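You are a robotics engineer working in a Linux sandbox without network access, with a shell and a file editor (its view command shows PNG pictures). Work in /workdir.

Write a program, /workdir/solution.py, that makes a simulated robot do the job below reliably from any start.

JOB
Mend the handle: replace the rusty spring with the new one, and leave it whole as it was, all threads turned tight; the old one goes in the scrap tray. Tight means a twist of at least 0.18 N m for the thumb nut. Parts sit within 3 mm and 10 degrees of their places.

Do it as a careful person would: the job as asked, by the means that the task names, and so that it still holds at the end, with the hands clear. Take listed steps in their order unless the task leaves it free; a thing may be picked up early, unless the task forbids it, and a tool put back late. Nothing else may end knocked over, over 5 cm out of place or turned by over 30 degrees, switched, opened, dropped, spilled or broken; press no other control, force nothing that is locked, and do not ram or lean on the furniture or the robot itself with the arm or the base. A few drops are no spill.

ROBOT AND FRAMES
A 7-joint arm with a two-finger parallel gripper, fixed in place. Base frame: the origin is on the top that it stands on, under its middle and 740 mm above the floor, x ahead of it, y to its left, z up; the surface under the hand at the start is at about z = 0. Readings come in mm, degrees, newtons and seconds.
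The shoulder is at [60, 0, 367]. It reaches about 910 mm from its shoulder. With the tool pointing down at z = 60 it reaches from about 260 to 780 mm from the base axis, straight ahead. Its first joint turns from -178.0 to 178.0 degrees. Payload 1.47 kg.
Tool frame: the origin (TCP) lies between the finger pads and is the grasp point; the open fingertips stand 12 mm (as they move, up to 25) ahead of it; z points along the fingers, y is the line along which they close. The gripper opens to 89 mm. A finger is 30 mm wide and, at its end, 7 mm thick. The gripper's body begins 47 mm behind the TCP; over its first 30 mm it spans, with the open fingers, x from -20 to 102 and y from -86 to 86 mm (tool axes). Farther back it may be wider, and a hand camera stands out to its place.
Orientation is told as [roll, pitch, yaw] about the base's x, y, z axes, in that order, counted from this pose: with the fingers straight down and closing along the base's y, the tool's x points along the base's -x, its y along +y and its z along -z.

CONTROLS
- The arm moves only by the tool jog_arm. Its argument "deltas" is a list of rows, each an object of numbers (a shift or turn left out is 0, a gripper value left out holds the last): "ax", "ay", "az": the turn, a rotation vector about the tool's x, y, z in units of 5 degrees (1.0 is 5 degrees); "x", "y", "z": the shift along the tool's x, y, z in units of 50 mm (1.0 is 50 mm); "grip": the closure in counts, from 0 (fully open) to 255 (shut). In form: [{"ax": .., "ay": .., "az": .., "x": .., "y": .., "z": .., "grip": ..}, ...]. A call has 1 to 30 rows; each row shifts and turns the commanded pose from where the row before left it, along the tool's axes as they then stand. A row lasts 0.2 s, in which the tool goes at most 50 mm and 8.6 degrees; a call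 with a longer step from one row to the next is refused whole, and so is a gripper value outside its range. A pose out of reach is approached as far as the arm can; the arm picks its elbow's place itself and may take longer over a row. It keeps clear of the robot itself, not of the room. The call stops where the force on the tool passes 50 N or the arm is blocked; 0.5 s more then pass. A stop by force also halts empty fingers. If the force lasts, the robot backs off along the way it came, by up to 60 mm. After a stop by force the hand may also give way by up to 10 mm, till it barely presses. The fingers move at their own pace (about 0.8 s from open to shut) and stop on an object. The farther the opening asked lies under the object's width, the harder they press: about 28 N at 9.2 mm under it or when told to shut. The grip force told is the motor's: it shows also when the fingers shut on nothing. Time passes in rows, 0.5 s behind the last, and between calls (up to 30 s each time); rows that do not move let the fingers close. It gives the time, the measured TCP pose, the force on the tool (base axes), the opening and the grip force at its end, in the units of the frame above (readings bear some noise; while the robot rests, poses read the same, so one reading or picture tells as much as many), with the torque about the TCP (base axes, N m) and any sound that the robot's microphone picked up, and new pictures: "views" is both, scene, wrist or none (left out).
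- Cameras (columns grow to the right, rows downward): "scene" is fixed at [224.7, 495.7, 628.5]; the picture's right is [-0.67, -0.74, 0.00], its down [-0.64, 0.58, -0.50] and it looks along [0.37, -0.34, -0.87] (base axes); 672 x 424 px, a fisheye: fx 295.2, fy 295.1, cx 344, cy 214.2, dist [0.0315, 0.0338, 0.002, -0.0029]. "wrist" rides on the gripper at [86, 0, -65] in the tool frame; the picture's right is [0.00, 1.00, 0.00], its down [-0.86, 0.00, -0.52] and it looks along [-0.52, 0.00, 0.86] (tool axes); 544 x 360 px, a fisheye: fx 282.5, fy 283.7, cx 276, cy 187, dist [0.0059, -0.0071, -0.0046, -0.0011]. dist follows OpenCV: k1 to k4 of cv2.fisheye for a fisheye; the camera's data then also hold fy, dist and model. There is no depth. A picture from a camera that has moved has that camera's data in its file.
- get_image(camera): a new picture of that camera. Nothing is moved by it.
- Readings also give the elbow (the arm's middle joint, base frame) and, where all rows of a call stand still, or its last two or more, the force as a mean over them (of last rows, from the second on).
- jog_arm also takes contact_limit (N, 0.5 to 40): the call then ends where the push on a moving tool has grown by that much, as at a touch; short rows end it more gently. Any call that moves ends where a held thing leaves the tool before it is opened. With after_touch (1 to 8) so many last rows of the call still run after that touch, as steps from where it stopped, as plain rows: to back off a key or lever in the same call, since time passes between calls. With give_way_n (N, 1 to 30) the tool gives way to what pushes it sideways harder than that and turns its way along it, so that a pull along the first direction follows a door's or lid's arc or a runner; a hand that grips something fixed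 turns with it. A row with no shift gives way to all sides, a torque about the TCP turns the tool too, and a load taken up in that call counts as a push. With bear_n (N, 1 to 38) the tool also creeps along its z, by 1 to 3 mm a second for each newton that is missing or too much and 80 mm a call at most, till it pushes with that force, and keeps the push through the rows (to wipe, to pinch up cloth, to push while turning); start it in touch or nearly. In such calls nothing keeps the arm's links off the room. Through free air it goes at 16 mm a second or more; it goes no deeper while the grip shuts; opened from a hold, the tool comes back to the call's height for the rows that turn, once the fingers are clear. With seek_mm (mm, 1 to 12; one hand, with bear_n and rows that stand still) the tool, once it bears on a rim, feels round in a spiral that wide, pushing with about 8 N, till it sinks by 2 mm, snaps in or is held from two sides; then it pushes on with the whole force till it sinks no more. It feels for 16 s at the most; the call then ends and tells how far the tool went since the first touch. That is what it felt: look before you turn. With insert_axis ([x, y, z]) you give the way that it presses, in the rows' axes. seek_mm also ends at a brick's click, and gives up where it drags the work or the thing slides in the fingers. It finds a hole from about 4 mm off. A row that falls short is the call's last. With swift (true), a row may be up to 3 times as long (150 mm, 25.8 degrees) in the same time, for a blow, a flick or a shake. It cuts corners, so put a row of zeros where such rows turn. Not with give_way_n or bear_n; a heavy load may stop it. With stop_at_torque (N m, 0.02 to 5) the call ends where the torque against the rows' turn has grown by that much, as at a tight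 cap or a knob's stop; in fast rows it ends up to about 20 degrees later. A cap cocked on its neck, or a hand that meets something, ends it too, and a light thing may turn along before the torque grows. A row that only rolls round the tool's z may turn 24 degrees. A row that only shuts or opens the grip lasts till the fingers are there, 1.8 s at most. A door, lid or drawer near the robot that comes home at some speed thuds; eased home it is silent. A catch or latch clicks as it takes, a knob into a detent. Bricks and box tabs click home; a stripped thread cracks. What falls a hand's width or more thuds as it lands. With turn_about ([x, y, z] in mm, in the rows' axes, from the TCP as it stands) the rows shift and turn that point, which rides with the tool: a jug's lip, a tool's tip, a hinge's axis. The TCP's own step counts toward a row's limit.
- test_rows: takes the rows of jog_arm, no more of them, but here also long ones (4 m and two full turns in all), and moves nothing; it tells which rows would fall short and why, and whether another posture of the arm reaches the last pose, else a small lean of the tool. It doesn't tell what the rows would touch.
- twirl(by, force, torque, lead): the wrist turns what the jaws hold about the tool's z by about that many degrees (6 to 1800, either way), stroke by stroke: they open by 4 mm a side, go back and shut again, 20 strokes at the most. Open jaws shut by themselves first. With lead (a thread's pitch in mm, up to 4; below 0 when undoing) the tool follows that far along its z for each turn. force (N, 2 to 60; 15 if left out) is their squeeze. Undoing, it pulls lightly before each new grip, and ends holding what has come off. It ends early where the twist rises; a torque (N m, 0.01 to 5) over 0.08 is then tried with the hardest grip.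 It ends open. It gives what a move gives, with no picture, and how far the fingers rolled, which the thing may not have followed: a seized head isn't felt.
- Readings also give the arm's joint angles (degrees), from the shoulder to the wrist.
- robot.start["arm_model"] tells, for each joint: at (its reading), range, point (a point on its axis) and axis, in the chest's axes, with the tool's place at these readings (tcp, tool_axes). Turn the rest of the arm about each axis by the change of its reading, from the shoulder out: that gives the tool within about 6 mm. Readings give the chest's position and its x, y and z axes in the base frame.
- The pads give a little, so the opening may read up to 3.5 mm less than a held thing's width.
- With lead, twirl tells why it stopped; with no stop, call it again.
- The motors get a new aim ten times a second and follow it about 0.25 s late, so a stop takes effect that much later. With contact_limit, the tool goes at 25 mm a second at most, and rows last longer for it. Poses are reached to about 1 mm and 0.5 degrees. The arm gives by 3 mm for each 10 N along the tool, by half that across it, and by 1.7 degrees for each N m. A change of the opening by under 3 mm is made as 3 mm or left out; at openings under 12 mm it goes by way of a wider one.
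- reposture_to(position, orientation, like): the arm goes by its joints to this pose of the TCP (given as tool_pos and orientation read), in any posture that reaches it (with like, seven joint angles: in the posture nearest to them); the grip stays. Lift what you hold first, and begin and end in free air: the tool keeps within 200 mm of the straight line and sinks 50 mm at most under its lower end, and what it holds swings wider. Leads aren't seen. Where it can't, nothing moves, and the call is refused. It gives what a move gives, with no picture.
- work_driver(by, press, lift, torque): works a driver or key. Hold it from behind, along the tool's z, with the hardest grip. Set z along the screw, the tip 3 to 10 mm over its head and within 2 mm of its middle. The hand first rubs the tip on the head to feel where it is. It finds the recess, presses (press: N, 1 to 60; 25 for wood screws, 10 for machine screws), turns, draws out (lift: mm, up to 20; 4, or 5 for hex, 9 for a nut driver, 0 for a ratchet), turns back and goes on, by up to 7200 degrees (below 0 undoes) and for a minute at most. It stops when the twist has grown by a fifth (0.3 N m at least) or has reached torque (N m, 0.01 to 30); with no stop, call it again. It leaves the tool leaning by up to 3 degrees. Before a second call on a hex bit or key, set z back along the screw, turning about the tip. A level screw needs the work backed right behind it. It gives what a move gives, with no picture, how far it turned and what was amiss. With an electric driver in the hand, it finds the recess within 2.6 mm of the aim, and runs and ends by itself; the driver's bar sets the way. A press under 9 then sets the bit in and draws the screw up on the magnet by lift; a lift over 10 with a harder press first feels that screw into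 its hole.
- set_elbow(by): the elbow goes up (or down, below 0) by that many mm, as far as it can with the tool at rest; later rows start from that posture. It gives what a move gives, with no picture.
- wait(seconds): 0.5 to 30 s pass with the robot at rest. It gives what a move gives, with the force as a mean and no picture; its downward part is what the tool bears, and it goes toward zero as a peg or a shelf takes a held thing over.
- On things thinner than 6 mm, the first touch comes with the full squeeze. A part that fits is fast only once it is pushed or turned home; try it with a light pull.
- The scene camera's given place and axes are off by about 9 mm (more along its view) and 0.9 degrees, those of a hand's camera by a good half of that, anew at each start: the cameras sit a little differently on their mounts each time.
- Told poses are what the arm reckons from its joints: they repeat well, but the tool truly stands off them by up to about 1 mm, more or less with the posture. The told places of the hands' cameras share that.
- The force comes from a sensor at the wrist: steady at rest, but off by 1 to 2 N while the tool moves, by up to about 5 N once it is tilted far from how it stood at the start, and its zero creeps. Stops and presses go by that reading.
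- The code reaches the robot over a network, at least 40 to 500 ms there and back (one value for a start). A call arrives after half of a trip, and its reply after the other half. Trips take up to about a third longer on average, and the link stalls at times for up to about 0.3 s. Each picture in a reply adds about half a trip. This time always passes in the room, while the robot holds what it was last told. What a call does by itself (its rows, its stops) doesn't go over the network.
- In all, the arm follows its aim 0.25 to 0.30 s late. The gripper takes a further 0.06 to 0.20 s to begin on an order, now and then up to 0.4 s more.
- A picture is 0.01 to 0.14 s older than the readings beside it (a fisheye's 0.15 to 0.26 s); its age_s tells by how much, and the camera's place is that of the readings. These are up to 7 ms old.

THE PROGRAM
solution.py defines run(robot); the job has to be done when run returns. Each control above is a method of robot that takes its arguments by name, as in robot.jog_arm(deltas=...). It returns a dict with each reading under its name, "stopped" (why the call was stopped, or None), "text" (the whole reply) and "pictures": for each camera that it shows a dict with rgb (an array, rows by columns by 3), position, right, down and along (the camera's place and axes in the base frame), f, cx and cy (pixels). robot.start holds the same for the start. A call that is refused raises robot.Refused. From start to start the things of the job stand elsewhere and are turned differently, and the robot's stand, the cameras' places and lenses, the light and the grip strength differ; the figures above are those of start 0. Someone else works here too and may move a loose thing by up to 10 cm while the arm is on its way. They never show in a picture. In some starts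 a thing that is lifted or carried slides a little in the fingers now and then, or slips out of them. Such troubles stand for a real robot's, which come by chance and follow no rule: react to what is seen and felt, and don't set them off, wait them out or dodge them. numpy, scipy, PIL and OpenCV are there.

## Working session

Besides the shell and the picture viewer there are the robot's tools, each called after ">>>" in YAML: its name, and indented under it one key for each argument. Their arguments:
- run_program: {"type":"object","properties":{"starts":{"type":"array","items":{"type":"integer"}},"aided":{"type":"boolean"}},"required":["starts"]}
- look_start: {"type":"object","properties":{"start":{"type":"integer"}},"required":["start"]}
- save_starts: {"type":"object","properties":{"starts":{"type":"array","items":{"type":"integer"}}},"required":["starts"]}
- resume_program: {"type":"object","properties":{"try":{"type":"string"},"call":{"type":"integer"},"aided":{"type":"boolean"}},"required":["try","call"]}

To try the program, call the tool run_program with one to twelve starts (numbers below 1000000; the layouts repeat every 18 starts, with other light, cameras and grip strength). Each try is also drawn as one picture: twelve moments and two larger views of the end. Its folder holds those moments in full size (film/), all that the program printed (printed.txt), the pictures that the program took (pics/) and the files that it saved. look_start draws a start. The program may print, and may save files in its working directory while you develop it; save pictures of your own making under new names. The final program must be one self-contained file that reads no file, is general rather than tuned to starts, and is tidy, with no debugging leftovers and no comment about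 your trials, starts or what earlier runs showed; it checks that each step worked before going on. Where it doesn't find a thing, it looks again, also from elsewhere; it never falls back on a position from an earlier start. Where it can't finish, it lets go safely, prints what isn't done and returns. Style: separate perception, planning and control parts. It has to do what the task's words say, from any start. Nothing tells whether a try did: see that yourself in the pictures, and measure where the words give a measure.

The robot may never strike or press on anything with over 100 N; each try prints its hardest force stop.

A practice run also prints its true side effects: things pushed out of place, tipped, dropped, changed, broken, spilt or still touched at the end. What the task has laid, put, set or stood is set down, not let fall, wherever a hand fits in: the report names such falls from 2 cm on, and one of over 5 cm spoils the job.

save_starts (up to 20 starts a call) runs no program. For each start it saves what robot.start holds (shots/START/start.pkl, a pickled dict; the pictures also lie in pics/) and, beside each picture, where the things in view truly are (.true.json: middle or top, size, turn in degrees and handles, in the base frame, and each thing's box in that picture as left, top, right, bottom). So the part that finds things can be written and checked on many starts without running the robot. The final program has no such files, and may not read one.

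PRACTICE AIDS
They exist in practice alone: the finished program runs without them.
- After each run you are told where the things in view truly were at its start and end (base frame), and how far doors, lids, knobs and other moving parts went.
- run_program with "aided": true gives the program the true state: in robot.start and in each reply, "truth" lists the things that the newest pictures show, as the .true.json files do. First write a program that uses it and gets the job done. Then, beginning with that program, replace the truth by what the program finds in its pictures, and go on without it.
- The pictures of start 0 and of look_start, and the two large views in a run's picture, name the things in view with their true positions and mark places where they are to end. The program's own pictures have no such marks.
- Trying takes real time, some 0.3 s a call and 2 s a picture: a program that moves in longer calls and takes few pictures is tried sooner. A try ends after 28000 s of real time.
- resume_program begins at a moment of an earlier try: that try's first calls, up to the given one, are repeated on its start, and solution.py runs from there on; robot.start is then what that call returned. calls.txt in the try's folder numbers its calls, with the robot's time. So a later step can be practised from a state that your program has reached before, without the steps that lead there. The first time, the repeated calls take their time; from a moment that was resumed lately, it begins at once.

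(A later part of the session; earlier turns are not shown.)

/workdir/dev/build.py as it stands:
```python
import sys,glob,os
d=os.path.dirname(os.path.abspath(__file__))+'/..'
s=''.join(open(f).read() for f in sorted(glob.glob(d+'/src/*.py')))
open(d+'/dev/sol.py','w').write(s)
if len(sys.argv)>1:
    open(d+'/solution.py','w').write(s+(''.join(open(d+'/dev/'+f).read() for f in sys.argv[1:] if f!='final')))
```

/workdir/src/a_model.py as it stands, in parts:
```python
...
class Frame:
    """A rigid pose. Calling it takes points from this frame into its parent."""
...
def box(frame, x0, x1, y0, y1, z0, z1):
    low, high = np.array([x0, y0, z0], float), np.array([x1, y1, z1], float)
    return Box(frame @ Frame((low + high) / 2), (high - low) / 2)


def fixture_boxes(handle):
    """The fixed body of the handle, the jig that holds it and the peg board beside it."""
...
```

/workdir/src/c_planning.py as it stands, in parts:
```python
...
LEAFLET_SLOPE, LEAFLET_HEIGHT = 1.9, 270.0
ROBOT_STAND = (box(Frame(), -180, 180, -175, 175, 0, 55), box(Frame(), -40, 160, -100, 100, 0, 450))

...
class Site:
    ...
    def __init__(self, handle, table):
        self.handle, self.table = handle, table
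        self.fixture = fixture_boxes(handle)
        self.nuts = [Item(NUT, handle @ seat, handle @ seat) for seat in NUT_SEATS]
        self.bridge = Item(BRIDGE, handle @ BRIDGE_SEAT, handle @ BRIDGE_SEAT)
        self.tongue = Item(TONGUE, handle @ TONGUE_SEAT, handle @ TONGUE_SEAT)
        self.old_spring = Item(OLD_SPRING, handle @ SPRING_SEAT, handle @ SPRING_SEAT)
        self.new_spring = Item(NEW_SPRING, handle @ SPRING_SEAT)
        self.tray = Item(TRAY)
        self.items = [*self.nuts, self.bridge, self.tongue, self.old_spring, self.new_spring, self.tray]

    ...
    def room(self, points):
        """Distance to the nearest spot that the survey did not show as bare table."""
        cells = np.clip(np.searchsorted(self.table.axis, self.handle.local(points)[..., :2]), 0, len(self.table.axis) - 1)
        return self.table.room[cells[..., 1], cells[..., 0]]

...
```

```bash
    middle = np.clip(wrap(bearing(toward_jig) - easy_yaw(above)), -95, 95) if 8 < np.hypot(*toward_jig[:2]) < 80 else 0
    for turn in (-55, 0, 55):
        hands = [Frame(above, turned(easy_yaw(above) + middle + turn)).at_height(z) for z in TRAVEL_HEIGHTS]
        yield next((h for h, gap in zip(hands, site.clearance(hands, hand_shape(89))) if gap > 15), hands[-1])


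def route(site, start, goal, shape):
    """Waypoints from start to goal: straight if that is clear, else up, across and down."""
    def clear(a, b):
        first, last = a.angles, b.angles
        for hand, angles in ((a, first), (b, last)):
            angles[0] = easy_yaw(hand.pos) + wrap(angles[0] - easy_yaw(hand.pos))
        hands = [Frame(a.pos + t * (b.pos - a.pos), turned(*(first + t * (last - first)))) for t in np.linspace(0, 1, 14)]
        return site.clearance(hands, shape).min() > 12

    if clear(start, goal):
        return [goal]
    for height in TRAVEL_HEIGHTS:
        up, over = (hand.at_height(max(height, hand.pos[2])) for hand in (start, goal))
        if clear(up, over):
            break
    return [up, over, goal]


Grasp = namedtuple('Grasp', 'hand gap')


def grip_depth(part):
    """How far below the part's middle the fingertips reach in the usual grip."""
    return 5.0 if part.round else part.height / 2


def usual_grip(part):
    """The hand in the part's frame, gripping it level and about its middle."""
    return Frame([0, part.grip_y, finger_length(part.width) - grip_depth(part)])


def seated_hand(site, part, seat, held):
    """The hand pose that has a part, held at `held` in the hand frame, lie in its seat."""
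    if part.round:
        rot = turned(site.work_yaw())
        return Frame(seat.pos - rot @ held.pos, rot)
    return min((seat @ Frame(rot=turned(turn)) @ held.inverse() for turn in part.turns), key=strain)


def grasp_options(part, pose):
    """Hand poses that grip a part lying at pose, each with a cost for straying from the usual grip."""
    usual = usual_grip(part)
    if not part.round:
        for turn, x in itertools.product((0, 180), (0, -22, 22) if part is BRIDGE else (0,)):
            yield pose @ usual @ Frame([x, 0, 0], turned(turn)), abs(x) / 10
        return
    for flip, spin, lean in itertools.product((0, 180), range(0, 360, 15), (0, -12, 12, -25, 25, -60, 60)):
        rot = pose.rot @ turned(0, 0, flip) @ turned(spin, lean)
        tilt = Frame(rot=rot).tilt
        if tilt < 36:
            for x, higher in itertools.product((0, -9, 9), (0, 3.5, 6)):
                odd = bool(lean or x or higher > 4)
                yield Frame(pose.pos + rot @ (usual.pos + [x, 0, higher]), rot), odd + tilt / 25 + abs(x) / 20 + higher / 6


def plan_grasp(site, item):
    """The easiest grasp that keeps clear of everything else, or None."""
    part, best, least = item.part, None, np.inf
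    options = [(cost + strain(hand), hand) for hand, cost in grasp_options(part, item.pose)]
    options = sorted((o for o in options if o[0] < 9), key=lambda o: o[0])
    for spare, first in itertools.product((16, 9), range(0, len(options), 60)):
        batch = [(cost + (spare < 16), hand) for cost, hand in options[first:first + 60]]
        if batch[0][0] > least:
            continue
        shape = hand_shape(part.width + spare, part.width)
        sweeps = [backed_off(hand, d) for _, hand in batch for d in (0 if part.round else 3.5, 20, HOVER)]
        for (cost, hand), gap in zip(batch, site.clearance(sweeps, shape, item).reshape(-1, 3).min(1)):
            cost += max(0, 9 - gap) / 2
            if gap > 2 and cost < least:
                best, least = Grasp(hand, part.width + spare), cost
    return best


def way_out(site, item):
    """The least level shift that takes a part out from under anything that overhangs it."""
    part, pos = item.part, item.pose.pos
    over = [b for b in site.boxes(item) if b.frame.pos[2] - b.half[2] > pos[2] + part.height / 2]
    for distance, angle in itertools.product(range(0, 30, 3), range(0, 360, 45)):
        shift = distance * compass(site.handle.yaw + angle)
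        rim = item.pose(part.rim[part.outer]) + shift
        if all((np.abs(b.frame.local(rim))[:, :2] - b.half[:2]).max(1).min() > 4 for b in over):
            return shift
    return np.zeros(3)


def plan_set_down(site, part, held, spots, height, *without):
    """The hand pose that stands a held part at the best of several (spot, cost) pairs, or None."""
    lean = np.degrees(np.arctan2(-held.rot[0, 2], held.rot[2, 2])) if part.round else 0.0
    lean = np.clip((lean + 90) % 180 - 90, -30, 30)
    yaw = site.work_yaw() if part.round else seated_hand(site, part, site.handle, held).yaw
    options = []
    for (spot, cost), turn in itertools.product(spots, (0, 45, -45, 90, -90, 180)):
        rot = turned(yaw + turn, lean)
        hand = Frame([spot[0], spot[1], height + part.height / 2] - rot @ held.pos, rot)
        options.append((cost + strain(hand) + abs(turn) / 90, hand))
    shape = hand_shape(part.width + 20)
    for cost, hand in sorted(options, key=lambda o: o[0]):
        if cost < np.inf and site.clearance([backed_off(hand, d) for d in (10, 25, HOVER)], shape, *without).min() > 12:
            return hand
    return None


def free_spots(site, part, avoid):
    """Spots of bare table with room for the part and the fingers, the nearer to the handle the better."""
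    axis = np.arange(-300, 301, 20.0)
    spots = level_grid(site.handle, axis, axis, 0).reshape(-1, 3)
    free = site.room(spots) > part.radius + 30
    for item in site.others():
        free &= item.part.hull(item.pose.levelled().local(spots)) > part.radius + 32
    for b in [*site.fixture, *ROBOT_STAND]:
        free &= (np.abs(b.frame.local(spots))[:, :2] - b.half[:2]).max(1) > part.radius + 35
    for spot in avoid:
        free &= apart(spots, spot) > 80
    return [(spot, apart(spot, site.handle.pos) / 100 + (site.handle.local(spot)[1] > 0)) for spot in spots[free]]


E
cat > src/d_control.py <<'E'
# ========================================================================================= control


class Trouble(Exception):
    """A step went wrong in a way that another try may mend."""


class Dropped(Trouble):
    """The held part has left the fingers."""


class Arm:
    """Moves the hand to poses in the base frame by way of the robot's relative rows."""

    def __init__(self, robot):
        self.robot = robot
        self._adopt(robot.start)

    @property
    def hand(self):
        return hand_frame(self.reply)

    @property
    def aim(self):
        return Frame(self.aim_pos, turned(*self.aim_angles))

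    @property
    def gap(self):
        return self.reply['finger_gap']

    def _adopt(self, reply):
        """After the robot has moved by itself, go on from the pose that it reports."""
        self.reply = reply
        self.aim_pos, self.aim_angles = self.hand.pos, self.hand.angles
        unwound = easy_yaw(self.aim_pos) - reply['joint angles'][6]
        self.aim_angles[0] = unwound + wrap(self.aim_angles[0] - unwound)

    def _call(self, control, **arguments):
        self.reply = control(**arguments)
        if self.reply['stopped']:
            self._adopt(self.reply)
            if 'left the tool' in self.reply['stopped']:
                raise Dropped('the part slipped out of the fingers')
        return self.reply['stopped']

    def _rows(self, pos, angles, step):
        count = max(1, int(np.ceil(max(np.linalg.norm(pos - self.aim_pos) / step, np.abs(angles - self.aim_angles).sum() / 8))))
        tools = [turned(*a) @ TOOL_FROM_HAND for a in np.linspace(self.aim_angles, angles, count + 1)]
        rows = []
        for before, after in zip(tools, tools[1:]):
            shift = (pos - self.aim_pos) @ before / count / 50
            turn = np.degrees(Rotation.from_matrix(before.T @ after).as_rotvec()) / 5
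            rows.append(dict(zip(('x', 'y', 'z', 'ax', 'ay', 'az'), map(float, (*shift, *turn)))))
        return rows

    def move(self, goal, step=35.0, touch=None):
        """Go straight to goal, `step` mm a row. With touch (N), stop at a contact and return True."""
        angles = goal.angles
        about = self.aim_angles[0] if abs(wrap(angles[0] - self.aim_angles[0])) < 6 else easy_yaw(goal.pos)
        angles[0] = about + wrap(angles[0] - about)
        rows, guard = self._rows(goal.pos, angles, step), dict(contact_limit=touch) if touch else {}
        for first in range(0, len(rows), 30):
            stopped = self._call(self.robot.jog_arm, deltas=rows[first:first + 30], **guard)
            if stopped and touch:
                return True
            if stopped:
                raise Trouble(f'the arm was stopped: {stopped}')
        off, askew = self.hand.pos - goal.pos, wrap(self.hand.angles - angles)
        if np.linalg.norm(off) > 6 or np.abs(askew).max() > 4:
            self._adopt(self.reply)
            raise Trouble('the arm did not reach its pose')
        self.aim_pos, self.aim_angles = goal.pos + 0.6 * off, angles + 0.6 * askew
        return False

    def settle(self, goal):
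        """Go to goal and work off what the joints leave of the way."""
        for _ in range(3):
            self.move(goal)
            if apart(self.hand.pos, goal.pos) < 0.45 and np.abs(wrap(self.hand.angles - goal.angles)).max() < 0.4:
                break

    def feel_down(self, goal, early=0.0):
        """Go gently to goal, expecting a touch no more than `early` mm before it. Returns how far short it ended."""
        def short():
            return float((self.hand.pos - goal.pos) @ goal.rot[:, 2])

        if short() > early + 8:
            self.move(backed_off(goal, early + 6), step=5, touch=6)
        for limit in (3, 5):
            if not self.move(goal, step=2, touch=limit) or short() < early + 1:
                break
        return short()

    def rise(self, distance, step=8.0):
        self.move(backed_off(self.aim, distance), step)

    def grip(self, gap):
        counts = int(np.clip(round((88.9 - gap) / 0.349), 0, 255))
        self._call(self.robot.jog_arm, deltas=[dict(grip=counts), {}, {}])

    def seek(self, width):
        """Bear down and feel round for the hole."""
        self._call(self.robot.jog_arm, deltas=[{}] * 10, bear_n=6, seek_mm=width)
        self._adopt(self.reply)

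    def twirl(self, **arguments):
        """Returns how far the fingers rolled and why they stopped."""
        stopped = self._call(self.robot.twirl, **arguments)
        self._adopt(self.reply)
        return abs(self.reply.get('fingers rolled') or 0.0), stopped or ''

    def picture(self):
        self._call(self.robot.jog_arm, deltas=[{}], views='wrist')
        return self.reply


E
cat > src/e_job.py <<'E'
# ============================================================================================= job

TIGHT = 0.3
FOUND = 0.5


class Mender:
    """Takes the handle apart, swaps the springs and builds it up again."""

    def __init__(self, robot):
        self.arm = Arm(robot)
        self.mount = np.zeros(6)
        self.site = None
        self.item, self.held = None, None
        self.bad_spots = []

    # ------------------------------------------------------------------ looking and getting about

    def look(self):
        return View(self.arm.picture(), self.mount)

    def travel(self, goal):
        if self.site is None:
            self.arm.move(goal)
            return
        shape = hand_shape(self.arm.gap)
        if self.item:
            load = self.held(self.item.part.rim[::4] - UP * self.item.part.height / 2)
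            shape = np.vstack([shape, np.c_[load, np.zeros(len(load))]])
        for waypoint in route(self.site, self.arm.aim, goal, shape):
            if np.linalg.norm(waypoint.pos - self.arm.aim.pos) > 2 or waypoint is goal or abs(wrap(waypoint.yaw - self.arm.aim.yaw)) > 2:
                self.arm.move(waypoint, 25 if self.item else 35)

    def looks_from(self, poses):
        views = []
        for pose in poses:
            self.travel(pose)
            views.append(self.look())
        return views

    def sightings_of_handle(self):
        yield spot_handle(View(self.arm.reply, self.mount)) if self.arm.reply.get('pictures') else None
        for pose in search_poses(self.arm.hand):
            self.arm.move(self.arm.aim.at_height(max(340, self.arm.aim.pos[2])))
            yield spot_handle(self.looks_from([pose])[0])

    def survey(self):
        """Find the handle, calibrate the camera on the table around it, and map that table."""
        self.arm.grip(89) if self.arm.gap < 85 else None
        for rough in filter(None, self.sightings_of_handle()):
            self.arm.move(self.arm.aim.at_height(max(330, self.arm.aim.pos[2])))
            poses = list(survey_poses(rough))
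            self.arm.move(poses[0].at_height(330))
            views = self.looks_from(poses)
            self.mount, agreeing = calibrate_mount(views, rough.pos)
            handle = measure_handle(views, next(filter(None, map(spot_handle, views)), rough))
            if handle is not None and agreeing > 60:
                self.site = Site(handle, map_table(views, handle))
                for item in (self.site.tray, self.site.new_spring):
                    item.pose = next(iter(self.candidates(item, views)), Sighting(None, 0)).pose
                return
        raise Trouble('the handle was not found')

    def candidates(self, item, views):
        """Where the views may show an item, the likeliest first."""
        site, part = self.site, item.part

        def allowed(points):
            free = site.before_leaflet(points) > 0
            for other in site.others(item):
                if other.part.colour == part.colour and other is not site.tray:
                    free &= np.linalg.norm(points - other.pose.pos, axis=-1) > 20
            return free

        supports = site.supports()[:1 if item is site.tray else None]
        spread = (6, 6, 0, 0, 0, 7) if item is site.tray else (3, 3, 2.5, 0, 0, 0 if part.round else 7)
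        fits = [fit_pose(part, views, guess, spread, site.blockers(), 7)
                for guess in part_guesses(part, views, supports, site.blockers(), allowed)]
        return sorted((fit for fit in fits if fit.score > 0.3), key=lambda fit: -fit.score)

    def inspect(self, item, guess):
        """Look at a spot from three sides, and note the item's pose if it is there."""
        views = self.looks_from(close_poses(self.site, guess.pos))
        fit = fit_any_pose(item.part, views, guess, self.site.blockers())
        if fit.score < FOUND:
            return False
        pose = fit.pose if fit.pose.rot[2, 2] > 0 else fit.pose @ Frame(rot=turned(0, 0, 180))
        item.pose = pose.levelled() if pose.tilt < (11 if item.part.round else 5) else pose
        if item.pose.tilt < 1 and item.pose.pos[2] < item.part.height / 2 + 2.5:
            item.pose = item.pose.at_height(item.part.height / 2)
        return True

    def search(self, item):
        """Look all round the handle for an item whose place isn't known."""
        site, item.pose = self.site, None
        self.arm.grip(89)
        for shift in (0, -170, 170):
            views = self.looks_from(survey_poses(site.handle @ Frame([shift, -abs(shift) / 3, 0])))
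            site.tray.pose = next(iter(self.candidates(site.tray, views)), site.tray).pose
            if item is site.tray and item.pose is not None:
                return
            for candidate in self.candidates(item, views)[:3]:
                if self.inspect(item, candidate.pose):
                    return
        raise Trouble(f'the {item.part.name} was not found')

    # ------------------------------------------------------------------------- taking and putting

    def clasp(self, item):
        """Shut the fingers on an item and note how it lies in them."""
        self.arm.grip(0)
        if not -5 < self.arm.gap - item.part.width < 3:
            item.pose = None
            raise Trouble(f'the fingers missed the {item.part.name}')
        self.hold(item)

    def hold(self, item):
        held = self.arm.hand.inverse() @ item.pose
        self.item, self.held, item.pose = item, held, None

    def release(self, spare=12):
        item, self.item = self.item, None
        item.pose = self.arm.hand @ self.held
        self.arm.grip(item.part.width + spare)
        self.arm.rise(HOVER)

    def check_hold(self):
        """See how the part lies in the fingers now; it may have slid."""
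        part, view = self.item.part, self.look()
        if self.arm.gap < part.width - 7:
            raise Dropped(f'the {part.name} is no longer in the fingers')
        fit = fit_pose(part, [view], view.hand @ self.held, (2.5, 2.5, 0.7, 0, 0, 0 if part.round else 3))
        if fit.score > FOUND:
            self.held = view.hand.inverse() @ fit.pose

    def pick_up(self, item):
        """Take a loose item from wherever it lies."""
        arm, part = self.arm, item.part
        for _ in range(4):
            if item.pose is None:
                self.search(item)
            grasp = plan_grasp(self.site, item)
            if grasp is None:
                item.pose = None
                raise Trouble(f'there is no room to grip the {part.name}')
            arm.grip(grasp.gap)
            self.travel(backed_off(grasp.hand))
            fit = fit_pose(part, [self.look()], item.pose, (3, 3, 0, 0, 0, 0 if part.round else 4), self.site.blockers())
            if fit.score > FOUND:
                break
            item.pose = None
        else:
            raise Trouble(f'the {part.name} was not seen from close by')
        hand = fit.pose @ item.pose.inverse() @ grasp.hand if not part.round else grasp.hand.shifted(fit.pose.pos - item.pose.pos)
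        item.pose = fit.pose
        arm.settle(backed_off(hand, HOVER - 10))
        if part.round:
            short = arm.feel_down(hand)
        else:
            longer = finger_length(part.width) - finger_length(grasp.gap)
            short = arm.feel_down(backed_off(hand, -longer - 3), early=5) - 3
            arm.move(backed_off(hand, max(short, -3) + 0.3), step=2)
        if short > 3:
            item.pose = None
            raise Trouble(f'the fingers met something beside the {part.name}')
        shift = way_out(self.site, item)
        self.clasp(item)
        if shift.any():
            arm.move(arm.aim.shifted(shift + 3 * UP), step=4, touch=8)
        arm.rise(HOVER)

    def take_from_seat(self, item):
        """Lift the bridge plate, the tongue or a spring off the handle."""
        arm, part = self.arm, item.part
        hand = seated_hand(self.site, part, item.seat, usual_grip(part).inverse())
        arm.grip(part.width + 11)
        self.travel(hand.at_height(TRAVEL_HEIGHTS[0]))
        arm.settle(hand.at_height(TRAVEL_HEIGHTS[0] - 8))
        if part is BRIDGE:
            short = arm.feel_down(backed_off(hand, -6), early=5) - 3
            arm.move(backed_off(hand, max(short, -3) - 2), step=2)
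        else:
            short = arm.feel_down(backed_off(hand, -1 if part is TONGUE else 0))
        if short > 3:
            item.pose = None
            raise Trouble(f'the fingers met something above the {part.name}')
        self.clasp(item)
        if arm.move(arm.aim.at_height(TRAVEL_HEIGHTS[0]), step=5, touch=15):
            self.release()
            item.pose = None
            raise Trouble(f'the {part.name} stuck on its way up')

    def set_down(self, hand):
        """Lower the held part until it stands, and let go. False if something is in the way."""
        self.travel(backed_off(hand))
        if self.arm.feel_down(backed_off(hand, -4), early=8) > (11 if hand.tilt < 5 else 18):
            self.arm.rise(HOVER)
            return False
        if self.arm.gap < self.item.part.width - 7:
            raise Dropped(f'the {self.item.part.name} is no longer in the fingers')
        self.release()
        return True

    def park(self):
        """Stand the held part on a free spot of the table."""
        item, part = self.item, self.item.part
        for _ in range(4):
            hand = plan_set_down(self.site, part, self.held, free_spots(self.site, part, self.bad_spots), 0)
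            if hand is None:
                break
            if self.set_down(hand):
                item.pose = item.pose.levelled().at_height(part.height / 2)
                return
            self.bad_spots.append(hand.pos)
        raise Trouble(f'no free spot was found for the {part.name}')

    def fetch(self, item):
        """Take an item in the usual grip, by way of a free spot if it lies badly for that."""
        for _ in range(3):
            self.pick_up(item)
            hand = seated_hand(self.site, item.part, item.seat, self.held)
            if self.held.tilt < 6 and abs(self.held.pos[0]) < 5 and self.held.pos[2] > -usual_grip(item.part).pos[2] - 4.5 and strain(hand) < 5:
                return
            self.park()
        raise Trouble(f'the {item.part.name} could not be taken squarely')

    def lower_into(self, seat):
        """Thread the held part over the spindle or the studs until it lies at seat."""
        arm, part = self.arm, self.item.part
        pin_top = max(b.frame.pos[2] + b.half[2] for b in self.site.fixture
                      if (part.hull(seat.local(b.frame.pos)) < 0))
        stroke = pin_top - (seat.pos[2] - part.height / 2)
        self.travel(seated_hand(self.site, part, seat, self.held).at_height(TRAVEL_HEIGHTS[0]))
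        for width, twist in ((4, 0), (6, 1), (6, -1), (9, 0)):
            self.check_hold()
            hand = seated_hand(self.site, part, seat, self.held) @ Frame(rot=turned(twist))
            arm.settle(backed_off(hand, stroke + 8))
            short = arm.feel_down(backed_off(hand, -3), early=stroke + 4) - 3
            for _ in range(2):
                if short > 2.5:
                    arm.seek(width)
                    short = arm.feel_down(arm.hand.at_height(hand.pos[2] - 3), early=stroke + 4) - 3
            if -2.9 < short <= 2.5:
                return
            arm.move(arm.aim.at_height(TRAVEL_HEIGHTS[0]), step=5, touch=15)
        raise Trouble(f'the {part.name} did not go into its place')

    # ------------------------------------------------------------------------------------ threads

    def over_nut(self, nut):
        arm = self.arm
        hand = seated_hand(self.site, NUT, nut.pose, usual_grip(NUT).inverse())
        arm.grip(NUT.width + 16)
        self.travel(hand.at_height(TRAVEL_HEIGHTS[0]))
        arm.settle(hand.at_height(TRAVEL_HEIGHTS[0] - 4))
        if arm.feel_down(hand) > 3:
            raise Trouble('the fingers met something beside the thumb nut')

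    def centre_on(self, seat):
        self.arm.move(Frame([*seat.pos[:2], self.arm.hand.pos[2]], turned(self.arm.hand.yaw)))

    def unscrew(self, nut):
        self.over_nut(nut)
        for _ in range(5):
            rolled, stopped = self.arm.twirl(by=-1800, lead=-THREAD_PITCH, force=25)
            nut.pose = nut.seat.at_height(self.arm.hand.pos[2] - usual_grip(NUT).pos[2])
            if 'come off' in stopped:
                self.hold(nut)
                self.arm.move(self.arm.aim.at_height(TRAVEL_HEIGHTS[0]), step=5)
                return
            self.centre_on(nut.seat)
        nut.pose = None
        raise Trouble('the thumb nut did not come off')

    def screw_down(self, nut):
        """Turn the nut that the hand has just set on its stud until it is tight."""
        self.item, total = None, 0.0
        for _ in range(6):
            rolled, stopped = self.arm.twirl(by=1800, lead=THREAD_PITCH, force=15, torque=TIGHT)
            total += rolled
            if 'torque asked' in stopped:
                break
            self.centre_on(nut.seat)
        self.arm.move(self.arm.aim.at_height(TRAVEL_HEIGHTS[0]), step=8)
        if 'torque asked' not in stopped or total < 0.7 * 360 * THREAD_LENGTH / THREAD_PITCH:
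            raise Trouble('the thumb nut did not run down its thread')
        nut.pose = nut.seat

    # -------------------------------------------------------------------------------------- steps

    def on_stud(self, nut):
        return nut.pose is not None and apart(nut.pose.pos, nut.seat.pos) < 4 and nut.pose.pos[2] > 95 and nut.pose.tilt < 12

    def take(self, item):
        """Get an item into the hand from the handle, or from wherever it has fallen."""
        if item.part is NUT and self.on_stud(item):
            self.unscrew(item)
        elif item.at(item.seat):
            self.take_from_seat(item)
        else:
            self.pick_up(item)

    def take_off(self, item):
        if item.pose is None:
            self.search(item)
        if item.pose.pos[2] > item.part.height / 2 + 1 or item.pose.tilt > 1:
            self.take(item)
            self.park()

    def scrap(self, item):
        site = self.site
        for thing in (site.tray, item):
            if thing.pose is None:
                self.search(thing)
        if site.in_tray(item.pose):
            return
        self.take(item)
        for _ in range(3):
            hand = plan_set_down(site, item.part, self.held, [(site.tray.pose.pos, 0)], TRAY_FLOOR, site.tray)
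            if hand is None:
                break
            self.travel(hand.at_height(TRAVEL_HEIGHTS[0]))
            seen = next(iter(self.candidates(site.tray, [self.look()])), None)
            if seen is None:
                break
            moved, site.tray.pose = apart(seen.pose.pos, site.tray.pose.pos), seen.pose
            if moved < 8 and self.set_down(hand):
                return
        site.tray.pose = None
        raise Trouble('the scrap tray was not where it had been seen')

    def fit_spring(self, spring):
        site, arm = self.site, self.arm
        if spring.pose is None or not self.inspect(spring, spring.pose):
            self.search(spring)
        if not spring.at(spring.seat, 8):
            self.fetch(spring)
            self.lower_into(spring.seat)
            self.release()
        hand = seated_hand(site, spring.part, spring.seat, usual_grip(spring.part).inverse())
        for _ in range(4):
            views = self.looks_from(Frame(hand.pos, turned(hand.yaw + turn)).at_height(TRAVEL_HEIGHTS[0] - 5) for turn in (-45, 45, 0))
            fit = fit_pose(spring.part, views, spring.seat, (2.5, 2.5, 1.5, 0, 0, 0), site.fixture)
            spring.pose = fit.pose
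            if fit.score < 0.35 or not spring.at(spring.seat, 8):
                break
            error = (fit.pose.pos - spring.seat.pos) * [1, 1, 0]
            if np.linalg.norm(error) < 1.3:
                return
            along = hand.rot[:, 0] * (error @ hand.rot[:, 0])
            arm.settle(hand.shifted(along).at_height(115))
            arm.feel_down(hand.shifted(along))
            self.clasp(spring)
            arm.settle(hand.shifted(0.5 * UP))
            self.release()
        spring.pose = None
        raise Trouble('the new spring does not stand in the middle of its seat')

    def fit_plate(self, item):
        if item.pose is None:
            self.search(item)
        if not item.at(item.seat):
            self.fetch(item)
            self.lower_into(item.seat)
            self.release(10)
        item.pose = item.seat

    def fit_nut(self, nut):
        if nut.pose is None:
            self.search(nut)
        if self.on_stud(nut):
            self.unscrew(nut)
            self.park()
        self.fetch(nut)
        self.lower_into(nut.seat.shifted(THREAD_LENGTH * UP))
        self.screw_down(nut)

    def recover(self, trouble):
        """After a failed step: have the hand empty and above the work."""
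        arm = self.arm
        if self.item and (isinstance(trouble, Dropped) or arm.gap < self.item.part.width - 7):
            self.item = None
        if not self.item and arm.reply['grasp_force'] > 1:
            arm.grip(min(89, max(arm.gap + 10, 34)))
        if arm.hand.pos[2] < TRAVEL_HEIGHTS[0] - 1:
            arm.move(arm.aim.at_height(TRAVEL_HEIGHTS[0]), step=5, touch=20)
        if self.item:
            self.park()

    def attempt(self, step, item, tries=5):
        trouble = None
        for _ in range(tries):
            try:
                if trouble:
                    self.recover(trouble)
                step(item)
                return
            except Trouble as new:
                print(f'{item.part.name}: {new}')
                trouble = new
        raise trouble

    def steps(self):
        site = self.site
        return ([(f'take off the {item.part.name}', self.take_off, item) for item in (*site.nuts, site.bridge, site.tongue)]
                + [('put the rusty spring in the scrap tray', self.scrap, site.old_spring),
                   ('fit the new spring', self.fit_spring, site.new_spring)]
                + [(f'refit the {item.part.name}', self.fit_plate, item) for item in (site.tongue, site.bridge)]
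                + [('screw the thumb nut tight', self.fit_nut, nut) for nut in site.nuts])

    def withdraw(self):
        self.arm.move(self.arm.aim.at_height(max(TRAVEL_HEIGHTS[2], self.arm.aim.pos[2])))


def run(robot):
    mender, left = Mender(robot), ['find the handle', 'mend it']
    try:
        mender.survey()
        steps = mender.steps()
        left = [name for name, _, _ in steps]
        for name, step, item in steps:
            mender.attempt(step, item)
            left.remove(name)
        mender.withdraw()
        print('The handle is mended.')
    except (Trouble, robot.Refused) as trouble:
        print(f'Stopped because {trouble}. Not done: {"; ".join(left)}.')
        try:
            mender.recover(trouble)
            mender.withdraw()
        except (Trouble, robot.Refused) as further:
            print(f'The hand could not be cleared: {further}.')
E
cat > dev/rec.py <<'E'


# ---- development recorder (not part of the final program)
import pickle as _pk, traceback as _tb, time as _tm, sys as _sys
_LOG=[]; _F=None
def _w(*a):
    global _F
    if _F is None: _F=open('trace.txt','w')
    print(*a,file=_F,flush=True)
class _Rec:
    def __init__(s,r): s.r=r; s.start=r.start; s.Refused=r.Refused; s.n=0; s.keep('start',{},r.start)
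    def keep(s,name,k,r):
        c={x:y for x,y in r.items() if x!='pictures'}; c['pictures']={}
        for cam,p in (r.get('pictures') or {}).items():
            if cam=='wrist': c['pictures'][cam]={**p,'rgb':cv2.imencode('.png',p['rgb'])[1]}
        _LOG.append((name,k,c))
        f=_sys._getframe(2); st=[]
        while f: 
            if f.f_code.co_name not in('_call','f','<module>','run','_run0','attempt','looks_from','picture') and f.f_globals is globals(): st.append(f.f_code.co_name)
            f=f.f_back
        ex=[l for l in r.get('text','').split('\n') if l.startswith(('stopped','fingers rolled','sound','out of')) or 'heard' in l or 'reach' in l]
        kk={a:b for a,b in k.items() if a!='deltas'}
        _w(len(_LOG)-1,'/'.join(st[::-1]),'t%.0f'%r['time_s'],r['tool_pos'],r['orientation'],'F',r['contact_force'],'g',r['finger_gap'],'j',[round(x) for x in r['joint angles']],kk or '',' | '.join(ex)[:200])
    def __getattr__(s,name):
        def f(**k):
            try: r=getattr(s.r,name)(**k)
            except s.Refused as e: _w('REFUSED',name,e); raise
            s.keep(name,k,r); return r
        return f
def _spy(name,fmt):
    g=globals()[name]
    def f(*a,**k):
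        t=_tm.time(); r=g(*a,**k); m=fmt(a,r)
        if m: _w('   #',name,m,'%.1fs'%(_tm.time()-t))
        return r
    globals()[name]=f
def _p(F): return None if F is None else (np.round(F.pos,1).tolist(),np.round(F.angles,1).tolist())
_spy('fit_pose',lambda a,r: None if len(a)>5 and a[5]==5 else f'{a[0].name} n{len(a[1])} {_p(r.pose)} d{np.round(r.pose.pos-a[2].pos,1).tolist()} s{r.score:.2f}')
_spy('calibrate_mount',lambda a,r: f'{np.round(r[0],2).tolist()} {r[1]}')
_spy('measure_handle',lambda a,r: str(_p(r)))
_spy('spot_handle',lambda a,r: str(_p(r)))
_spy('plan_grasp',lambda a,r: str(r and (_p(r.hand),r.gap)))
_spy('plan_set_down',lambda a,r: str(_p(r)))
_run0=run
def run(robot):
    try: _run0(_Rec(robot))
    except Exception: _w(_tb.format_exc()); print(_tb.format_exc()[-700:])
    finally: _pk.dump(_LOG,open('log.pkl','wb'))
E
python3 dev/build.py rec.py; cd dev; cat > t6.py <<'E'
from dv import *
import sol
class R: start=None
ims=[]
for s in (0,3,5,6,13,15,17):
    L,V,H,T=ld(s); t0=time.time(); R.start=L[0]; M=Mender(R); V7=V[1:8]
    h=measure_handle(V7,spot_handle(V[2])); site=M.site=Site(h,map_table(V7,h)); print(s,H.local(h.pos),round(wrap(h.yaw-H.yaw),2),round(time.time()-t0,1))
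    for it in (site.tray,site.new_spring):
        t0=time.time(); C=M.candidates(it,V7); print('  ',it.part.name,[(np.round(c.pose.pos-T[it.part.name]['centre']).tolist(),round(c.score,2)) for c in C],round(time.time()-t0,1)); it.pose=C[0].pose
    t0=time.time(); f=fit_any_pose(NEW_SPRING,[V[2],V[5],V[9]],it.pose,site.blockers()); print('   any',f.pose.pos-T['new spring']['centre'],round(f.pose.tilt),round(f.score,2),round(time.time()-t0,1))
    it.pose=f.pose if 11<f.pose.tilt<169 else f.pose.levelled()
    im=cv2.cvtColor(np.clip(site.table.room*3,0,255).astype(np.uint8),cv2.COLOR_GRAY2BGR); im=cv2.resize(im,None,fx=2,fy=2,interpolation=cv2.INTER_NEAREST)
    px=lambda p: tuple(((h.local(p)[:2]+400)/2).astype(int).tolist())
    for x,y in zip(site.table.axis,site.table.leaflet_foot): cv2.circle(im,(int((x+400)/2),int((y+400)/2)),1,(0,0,255),-1)
    t0=time.time()
    for q in (*site.nuts,site.bridge,site.tongue):
        q.pose=None; held=usual_grip(q.part).inverse(); g=plan_set_down(site,q.part,held,free_spots(site,q.part,[]),0); q.pose=g@held; print('   park',h.local(q.pose.pos),round(wrap(g.yaw-site.work_yaw())),round(strain(g),1),round(apart(g.pos,SHOULDER)),end='')
    print(round(time.time()-t0,1)); site.old_spring.pose=None
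    for q in (it,*site.nuts,site.bridge,site.tongue):
        t0=time.time(); g=plan_grasp(site,q); rel=g and g.hand.inverse()@q.pose; print('   grasp',q.part.name,g and (round(wrap(g.hand.yaw-h.yaw)),g.hand.angles[1:],rel.pos,round(rel.tilt),g.gap,round(strain(g.hand),1)),way_out(site,q),round(time.time()-t0,1)) if q is it or not g else None
    for b in site.boxes(): cv2.polylines(im,[np.array([px(b.frame(b.half*c)) for c in ((1,1,0),(1,-1,0),(-1,-1,0),(-1,1,0))])],True,(0,255,0),1)
    ims.append(im[::-1].copy())
mont(ims,'../pics/a.png',4,1)
E
python3 t6.py
```

```text
0 [ 1.8 -0.4  0. ] 0.05 1.9
   scrap tray [([-2.0, -2.0, 0.0], 0.69)] 0.9
   new spring [([-2.0, -1.0, -1.0], 0.7), ([-2.0, -3.0, 2.0], 0.6)] 2.9
   any [-1.1 -1.2 -1.4] 2 0.65 1.4
   park [ -80.  -100.     7.5] 0 0.3 401   park [-140.  -140.     7.5] 0 0.0 447   park [ -60. -200.    2.] 0 0.7 358   park [-200. -200.    2.] 0 0.0 4980.2
   grasp new spring (1, array([0., 0.]), array([  0. ,   0. , -20.2]), 0, 40, 0.0) [-0. -0.  0.] 0.2
3 [-0.1 -1.4  0. ] 0.01 2.0
   scrap tray [([0.0, 1.0, -0.0], 0.73)] 0.8
   new spring [([0.0, 2.0, 0.0], 0.71), ([0.0, 2.0, 1.0], 0.7), ([43.0, 82.0, -3.0], 0.33)] 3.0
   any [ 0.4  2.1 -0.8] 4 0.79 1.3
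   park [ -60.  -100.     7.5] 0 0.0 523   park [  60.  -100.     7.5] 0 0.2 412   park [ -20. -200.    2.] 0 0.0 457   park [-140. -160.    2.] 0 0.0 5850.2
   grasp new spring (59, array([12.,  0.]), array([ -9. ,   0. , -26.2]), 12, 33, 0.3) [-0. -0.  0.] 0.9
5 [1.  0.6 0. ] -0.02 2.0
   scrap tray [([0.0, 0.0, 0.0], 0.82)] 1.0
   new spring [([-0.0, 0.0, -1.0], 0.74), ([-41.0, -198.0, -3.0], 0.39), ([56.0, -63.0, 58.0], 0.35), ([45.0, -35.0, -0.0], 0.3)] 3.4
   any [-0.6  0.3 -0.4] 6 0.75 1.3
   park [-160.    60.     7.5] 0 0.4 396   park [-180.  -140.     7.5] 0 0.9 331   park [-240. -220.    2.] 0 0.4 388   park [-160. -300.    2.] 0 1.0 3220.1
   grasp new spring (-1, array([-12.,   0.]), array([  0. ,   0. , -23.7]), 12, 40, np.float64(0.2)) [-0. -0.  0.] 0.1
6 [ 0.7 -0.6  0. ] 0.06 2.1
   scrap tray [([1.0, -1.0, -0.0], 0.74)] 0.8
   new spring [([0.0, 0.0, -2.0], 0.55), ([0.0, 0.0, -1.0], 0.54)] 3.1
   any [ 1.  -0.7  1.8] 10 0.65 1.4
   park [  60.  -100.     7.5] 0 0.0 517   park [ -60.  -100.     7.5] 0 0.3 399   park [  -0. -200.    2.] 0 0.0 451   park [ 120. -160.    2.] 90 0.2 5810.3
   grasp new spring (-90, array([0., 0.]), array([  9. ,   0. , -20.2]), 0, 40, 0.1) [-0.  6.  0.] 0.7
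13 [-0.   1.1  0. ] -0.11 2.1
   scrap tray [([1.0, 1.0, 0.0], 0.75)] 0.8
   new spring [([1.0, 0.0, -0.0], 0.66), ([1.0, 0.0, 1.0], 0.65), ([39.0, 154.0, -3.0], 0.31)] 3.1
   any [1.6 0.3 0.6] 2 0.62 1.5
   park [-100.  -100.     7.5] 0 0.0 441   park [-100.  -160.     7.5] 0 0.0 442   park [-200. -180.    2.] 0 0.0 543   park [ -20. -200.    2.] 0 0.7 3660.2
   grasp new spring (90, array([0., 0.]), array([  0. ,   0. , -20.2]), 0, 40, np.float64(1.8)) [-0. -0.  0.] 0.2
15 [1.1 0.8 0. ] -0.03 2.1
   scrap tray [([1.0, -1.0, 0.0], 0.78)] 0.9
   new spring [([1.0, -2.0, -3.0], 0.46), ([1.0, -3.0, -1.0], 0.45), ([-48.0, 60.0, -7.0], 0.31)] 3.0
   any [-0.2 -0.9 -0.6] 23 0.61 1.4
   park [-100.  -100.     7.5] 0 0.7 358   park [-180.  -140.     7.5] 0 0.1 430   park [-100. -200.    2.] 0 0.8 347   park [-140.  120.    2.] 0 0.0 5030.2
   grasp new spring (-91, array([-23.5,  -1.5]), array([ -0. ,   0. , -23.7]), 0, 40, 0.0) [-0. -0.  0.] 0.1
17 [-0.5 -0.7  0. ] -0.08 2.0
   scrap tray [([1.0, 2.0, 0.0], 0.78)] 0.8
   new spring [([3.0, 3.0, -4.0], 0.49), ([2.0, 3.0, -3.0], 0.47), ([-59.0, 30.0, -8.0], 0.32)] 2.9
   any [ 0.9  1.6 -0.3] 20 0.66 1.4
   park [ -60.  -100.     7.5] 0 0.0 566   park [  60.  -100.     7.5] 0 0.0 448   park [  -0. -200.    2.] 0 0.0 499   park [-120. -160.    2.] 0 0.0 6200.3
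   grasp new spring (-11, array([5.2, 5.4]), array([  9. ,  -0. , -26.2]), 25, 40, np.float64(0.1)) [-0. -0.  0.] 0.1
```

View /workdir/pics/a.png

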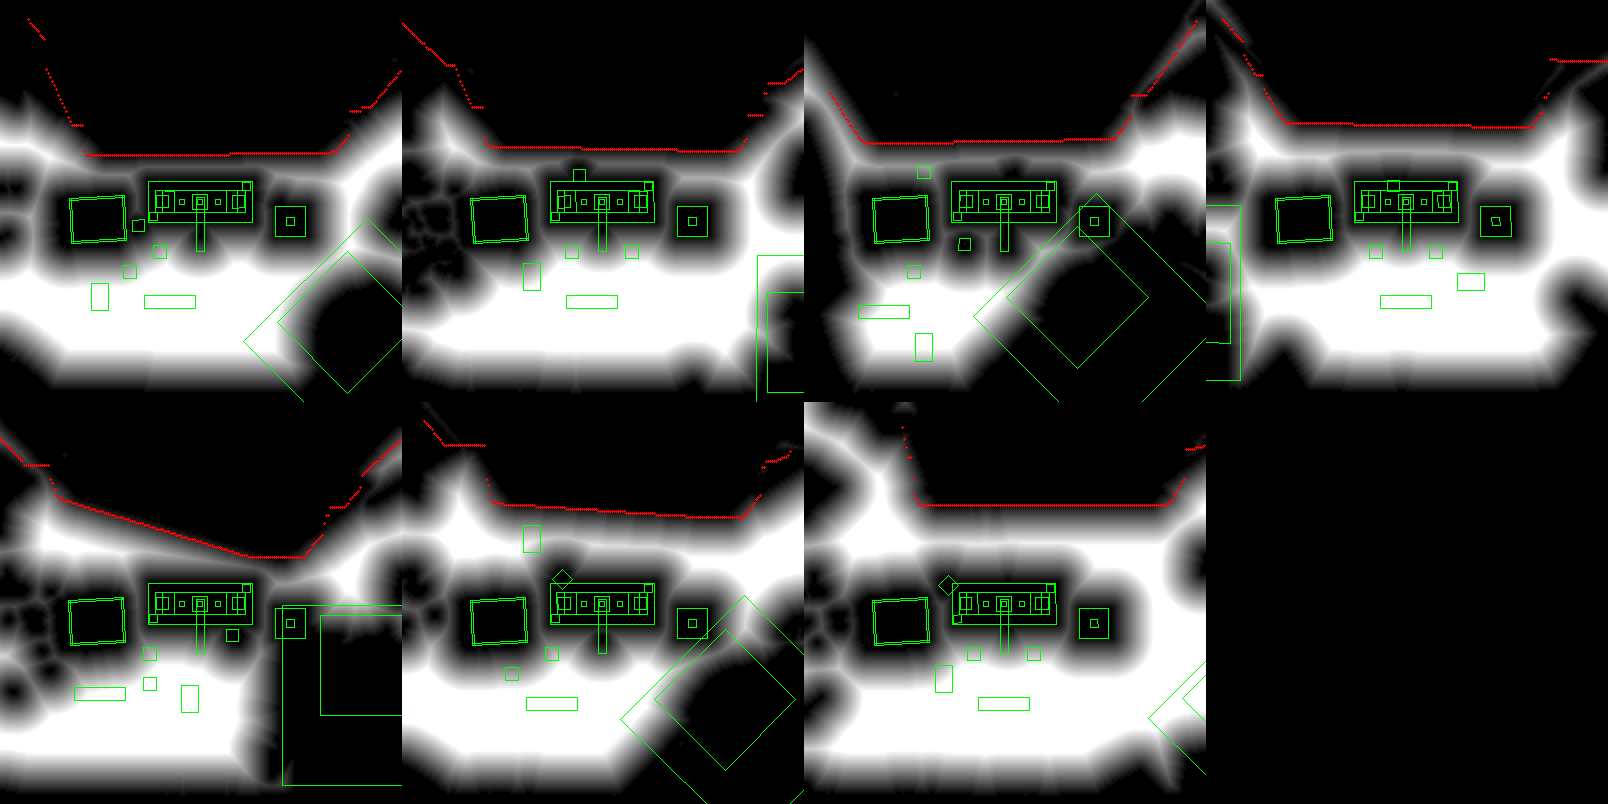

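```bash
cd /workdir; python3 - <<'E'
p='src/c_planning.py'; s=open(p).read()
s=s.replace("ROBOT_STAND = (box(Frame(), -180, 180, -175, 175, 0, 55), box(Frame(), -40, 160, -100, 100, 0, 450))","ROBOT_COLUMN = box(Frame(), -40, 160, -100, 100, 0, 450)\nROBOT_PLINTH = box(Frame(), -180, 180, -175, 175, 0, 55)")
s=s.replace("""        self.fixture = fixture_boxes(handle)
""","""        self.fixture = fixture_boxes(handle)
        beside_robot = [(x, y, 0) for x in range(-120, 151, 30) for y in (-150, 150)]
        self.robot = [ROBOT_COLUMN] + [ROBOT_PLINTH] * bool(np.mean(self.room(beside_robot) > 20) < 0.15)
""")
s=s.replace("*ROBOT_STAND]\n        for item","*self.robot]\n        for item").replace("[*site.fixture, *ROBOT_STAND]","[*site.fixture, *site.robot]")
open(p,'w').write(s)
E
python3 dev/build.py rec.py
```

```text
(no output)
```

>>> run_program:
  starts: [20,23]
  aided: true

```text
start 20: the program ran to its end; ended at 1162 s after 218 calls; force stops 0; side effects: none; picture: runs/013_start20/film.png
truly, at the start (base frame, mm): spring seat middle [283.0, 390.0, 65.0], turned -90.0 degrees; new spring middle [322.0, 250.0, 8.0], turned -151.0 degrees; latch tongue middle [293.0, 390.0, 87.0], turned -90.0 degrees; bridge plate middle [283.0, 390.0, 92.0], turned -90.0 degrees; thumb nut middle [283.0, 426.0, 102.0], turned -90.0 degrees; thumb nut middle [283.0, 354.0, 102.0], turned -90.0 degrees; handle scrap top [248.0, 595.0, 4.0], turned -87.0 degrees; scrap tray middle [248.0, 595.0, 12.0], turned -87.0 degrees; handle leaflet middle [530.0, 475.0, 133.0], turned -81.0 degrees
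truly, at the end (base frame, mm): latch tongue middle [293.0, 390.0, 87.0], turned -91.0 degrees; bridge plate middle [283.0, 390.0, 92.0], turned -90.0 degrees; thumb nut middle [283.0, 426.0, 101.0], turned -99.0 degrees; thumb nut middle [283.0, 354.0, 102.0], turned -99.0 degrees; rusty spring middle [248.0, 595.0, 12.0], turned -90.0 degrees; handle scrap top [248.0, 595.0, 4.0], turned -87.0 degrees; handle leaflet middle [530.0, 475.0, 133.0], turned -81.0 degrees; scrap tray middle [248.0, 595.0, 12.0], turned -87.0 degrees
The handle is mended.

start 23: the program ran to its end; ended at 922 s after 255 calls; force stops 0; side effects: none; picture: runs/013_start23/film.png
truly, at the start (base frame, mm): new spring middle [295.0, 84.0, 8.0], turned -152.0 degrees; latch tongue middle [306.0, -38.0, 87.0], turned -135.0 degrees; bridge plate middle [299.0, -30.0, 92.0], turned -135.0 degrees; thumb nut middle [325.0, -5.0, 102.0], turned -135.0 degrees; thumb nut middle [274.0, -56.0, 102.0], turned -135.0 degrees; handle scrap top [419.0, 139.0, 4.0], turned -132.0 degrees; scrap tray middle [419.0, 139.0, 12.0], turned -132.0 degrees; handle leaflet middle [476.0, -160.0, 133.0], turned -134.0 degrees
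truly, at the end (base frame, mm): spring seat middle [299.0, -30.0, 65.0], turned -135.0 degrees; new spring middle [299.0, -30.0, 77.0], turned -143.0 degrees; latch tongue middle [297.0, 240.0, 2.0], turned -134.0 degrees; bridge plate middle [384.0, 309.0, 2.0], turned -135.0 degrees; thumb nut middle [468.0, 57.0, 8.0], turned -139.0 degrees; thumb nut middle [327.0, 198.0, 8.0], turned -132.0 degrees; rusty spring middle [419.0, 142.0, 12.0], turned -128.0 degrees; handle scrap top [419.0, 139.0, 4.0], turned -132.0 degrees; scrap tray middle [419.0, 139.0, 12.0], turned -132.0 degrees
latch tongue: there is no room to grip the latch tongue
latch tongue: there is no room to grip the latch tongue
latch tongue: there is no room to grip the latch tongue
latch tongue: there is no room to grip the latch tongue
latch tongue: there is no room to grip the latch tongue
Stopped because there is no room to grip the latch tongue. Not done: refit the latch tongue; refit the bridge plate; screw the thumb nut tight; screw the thumb nut tight.
```

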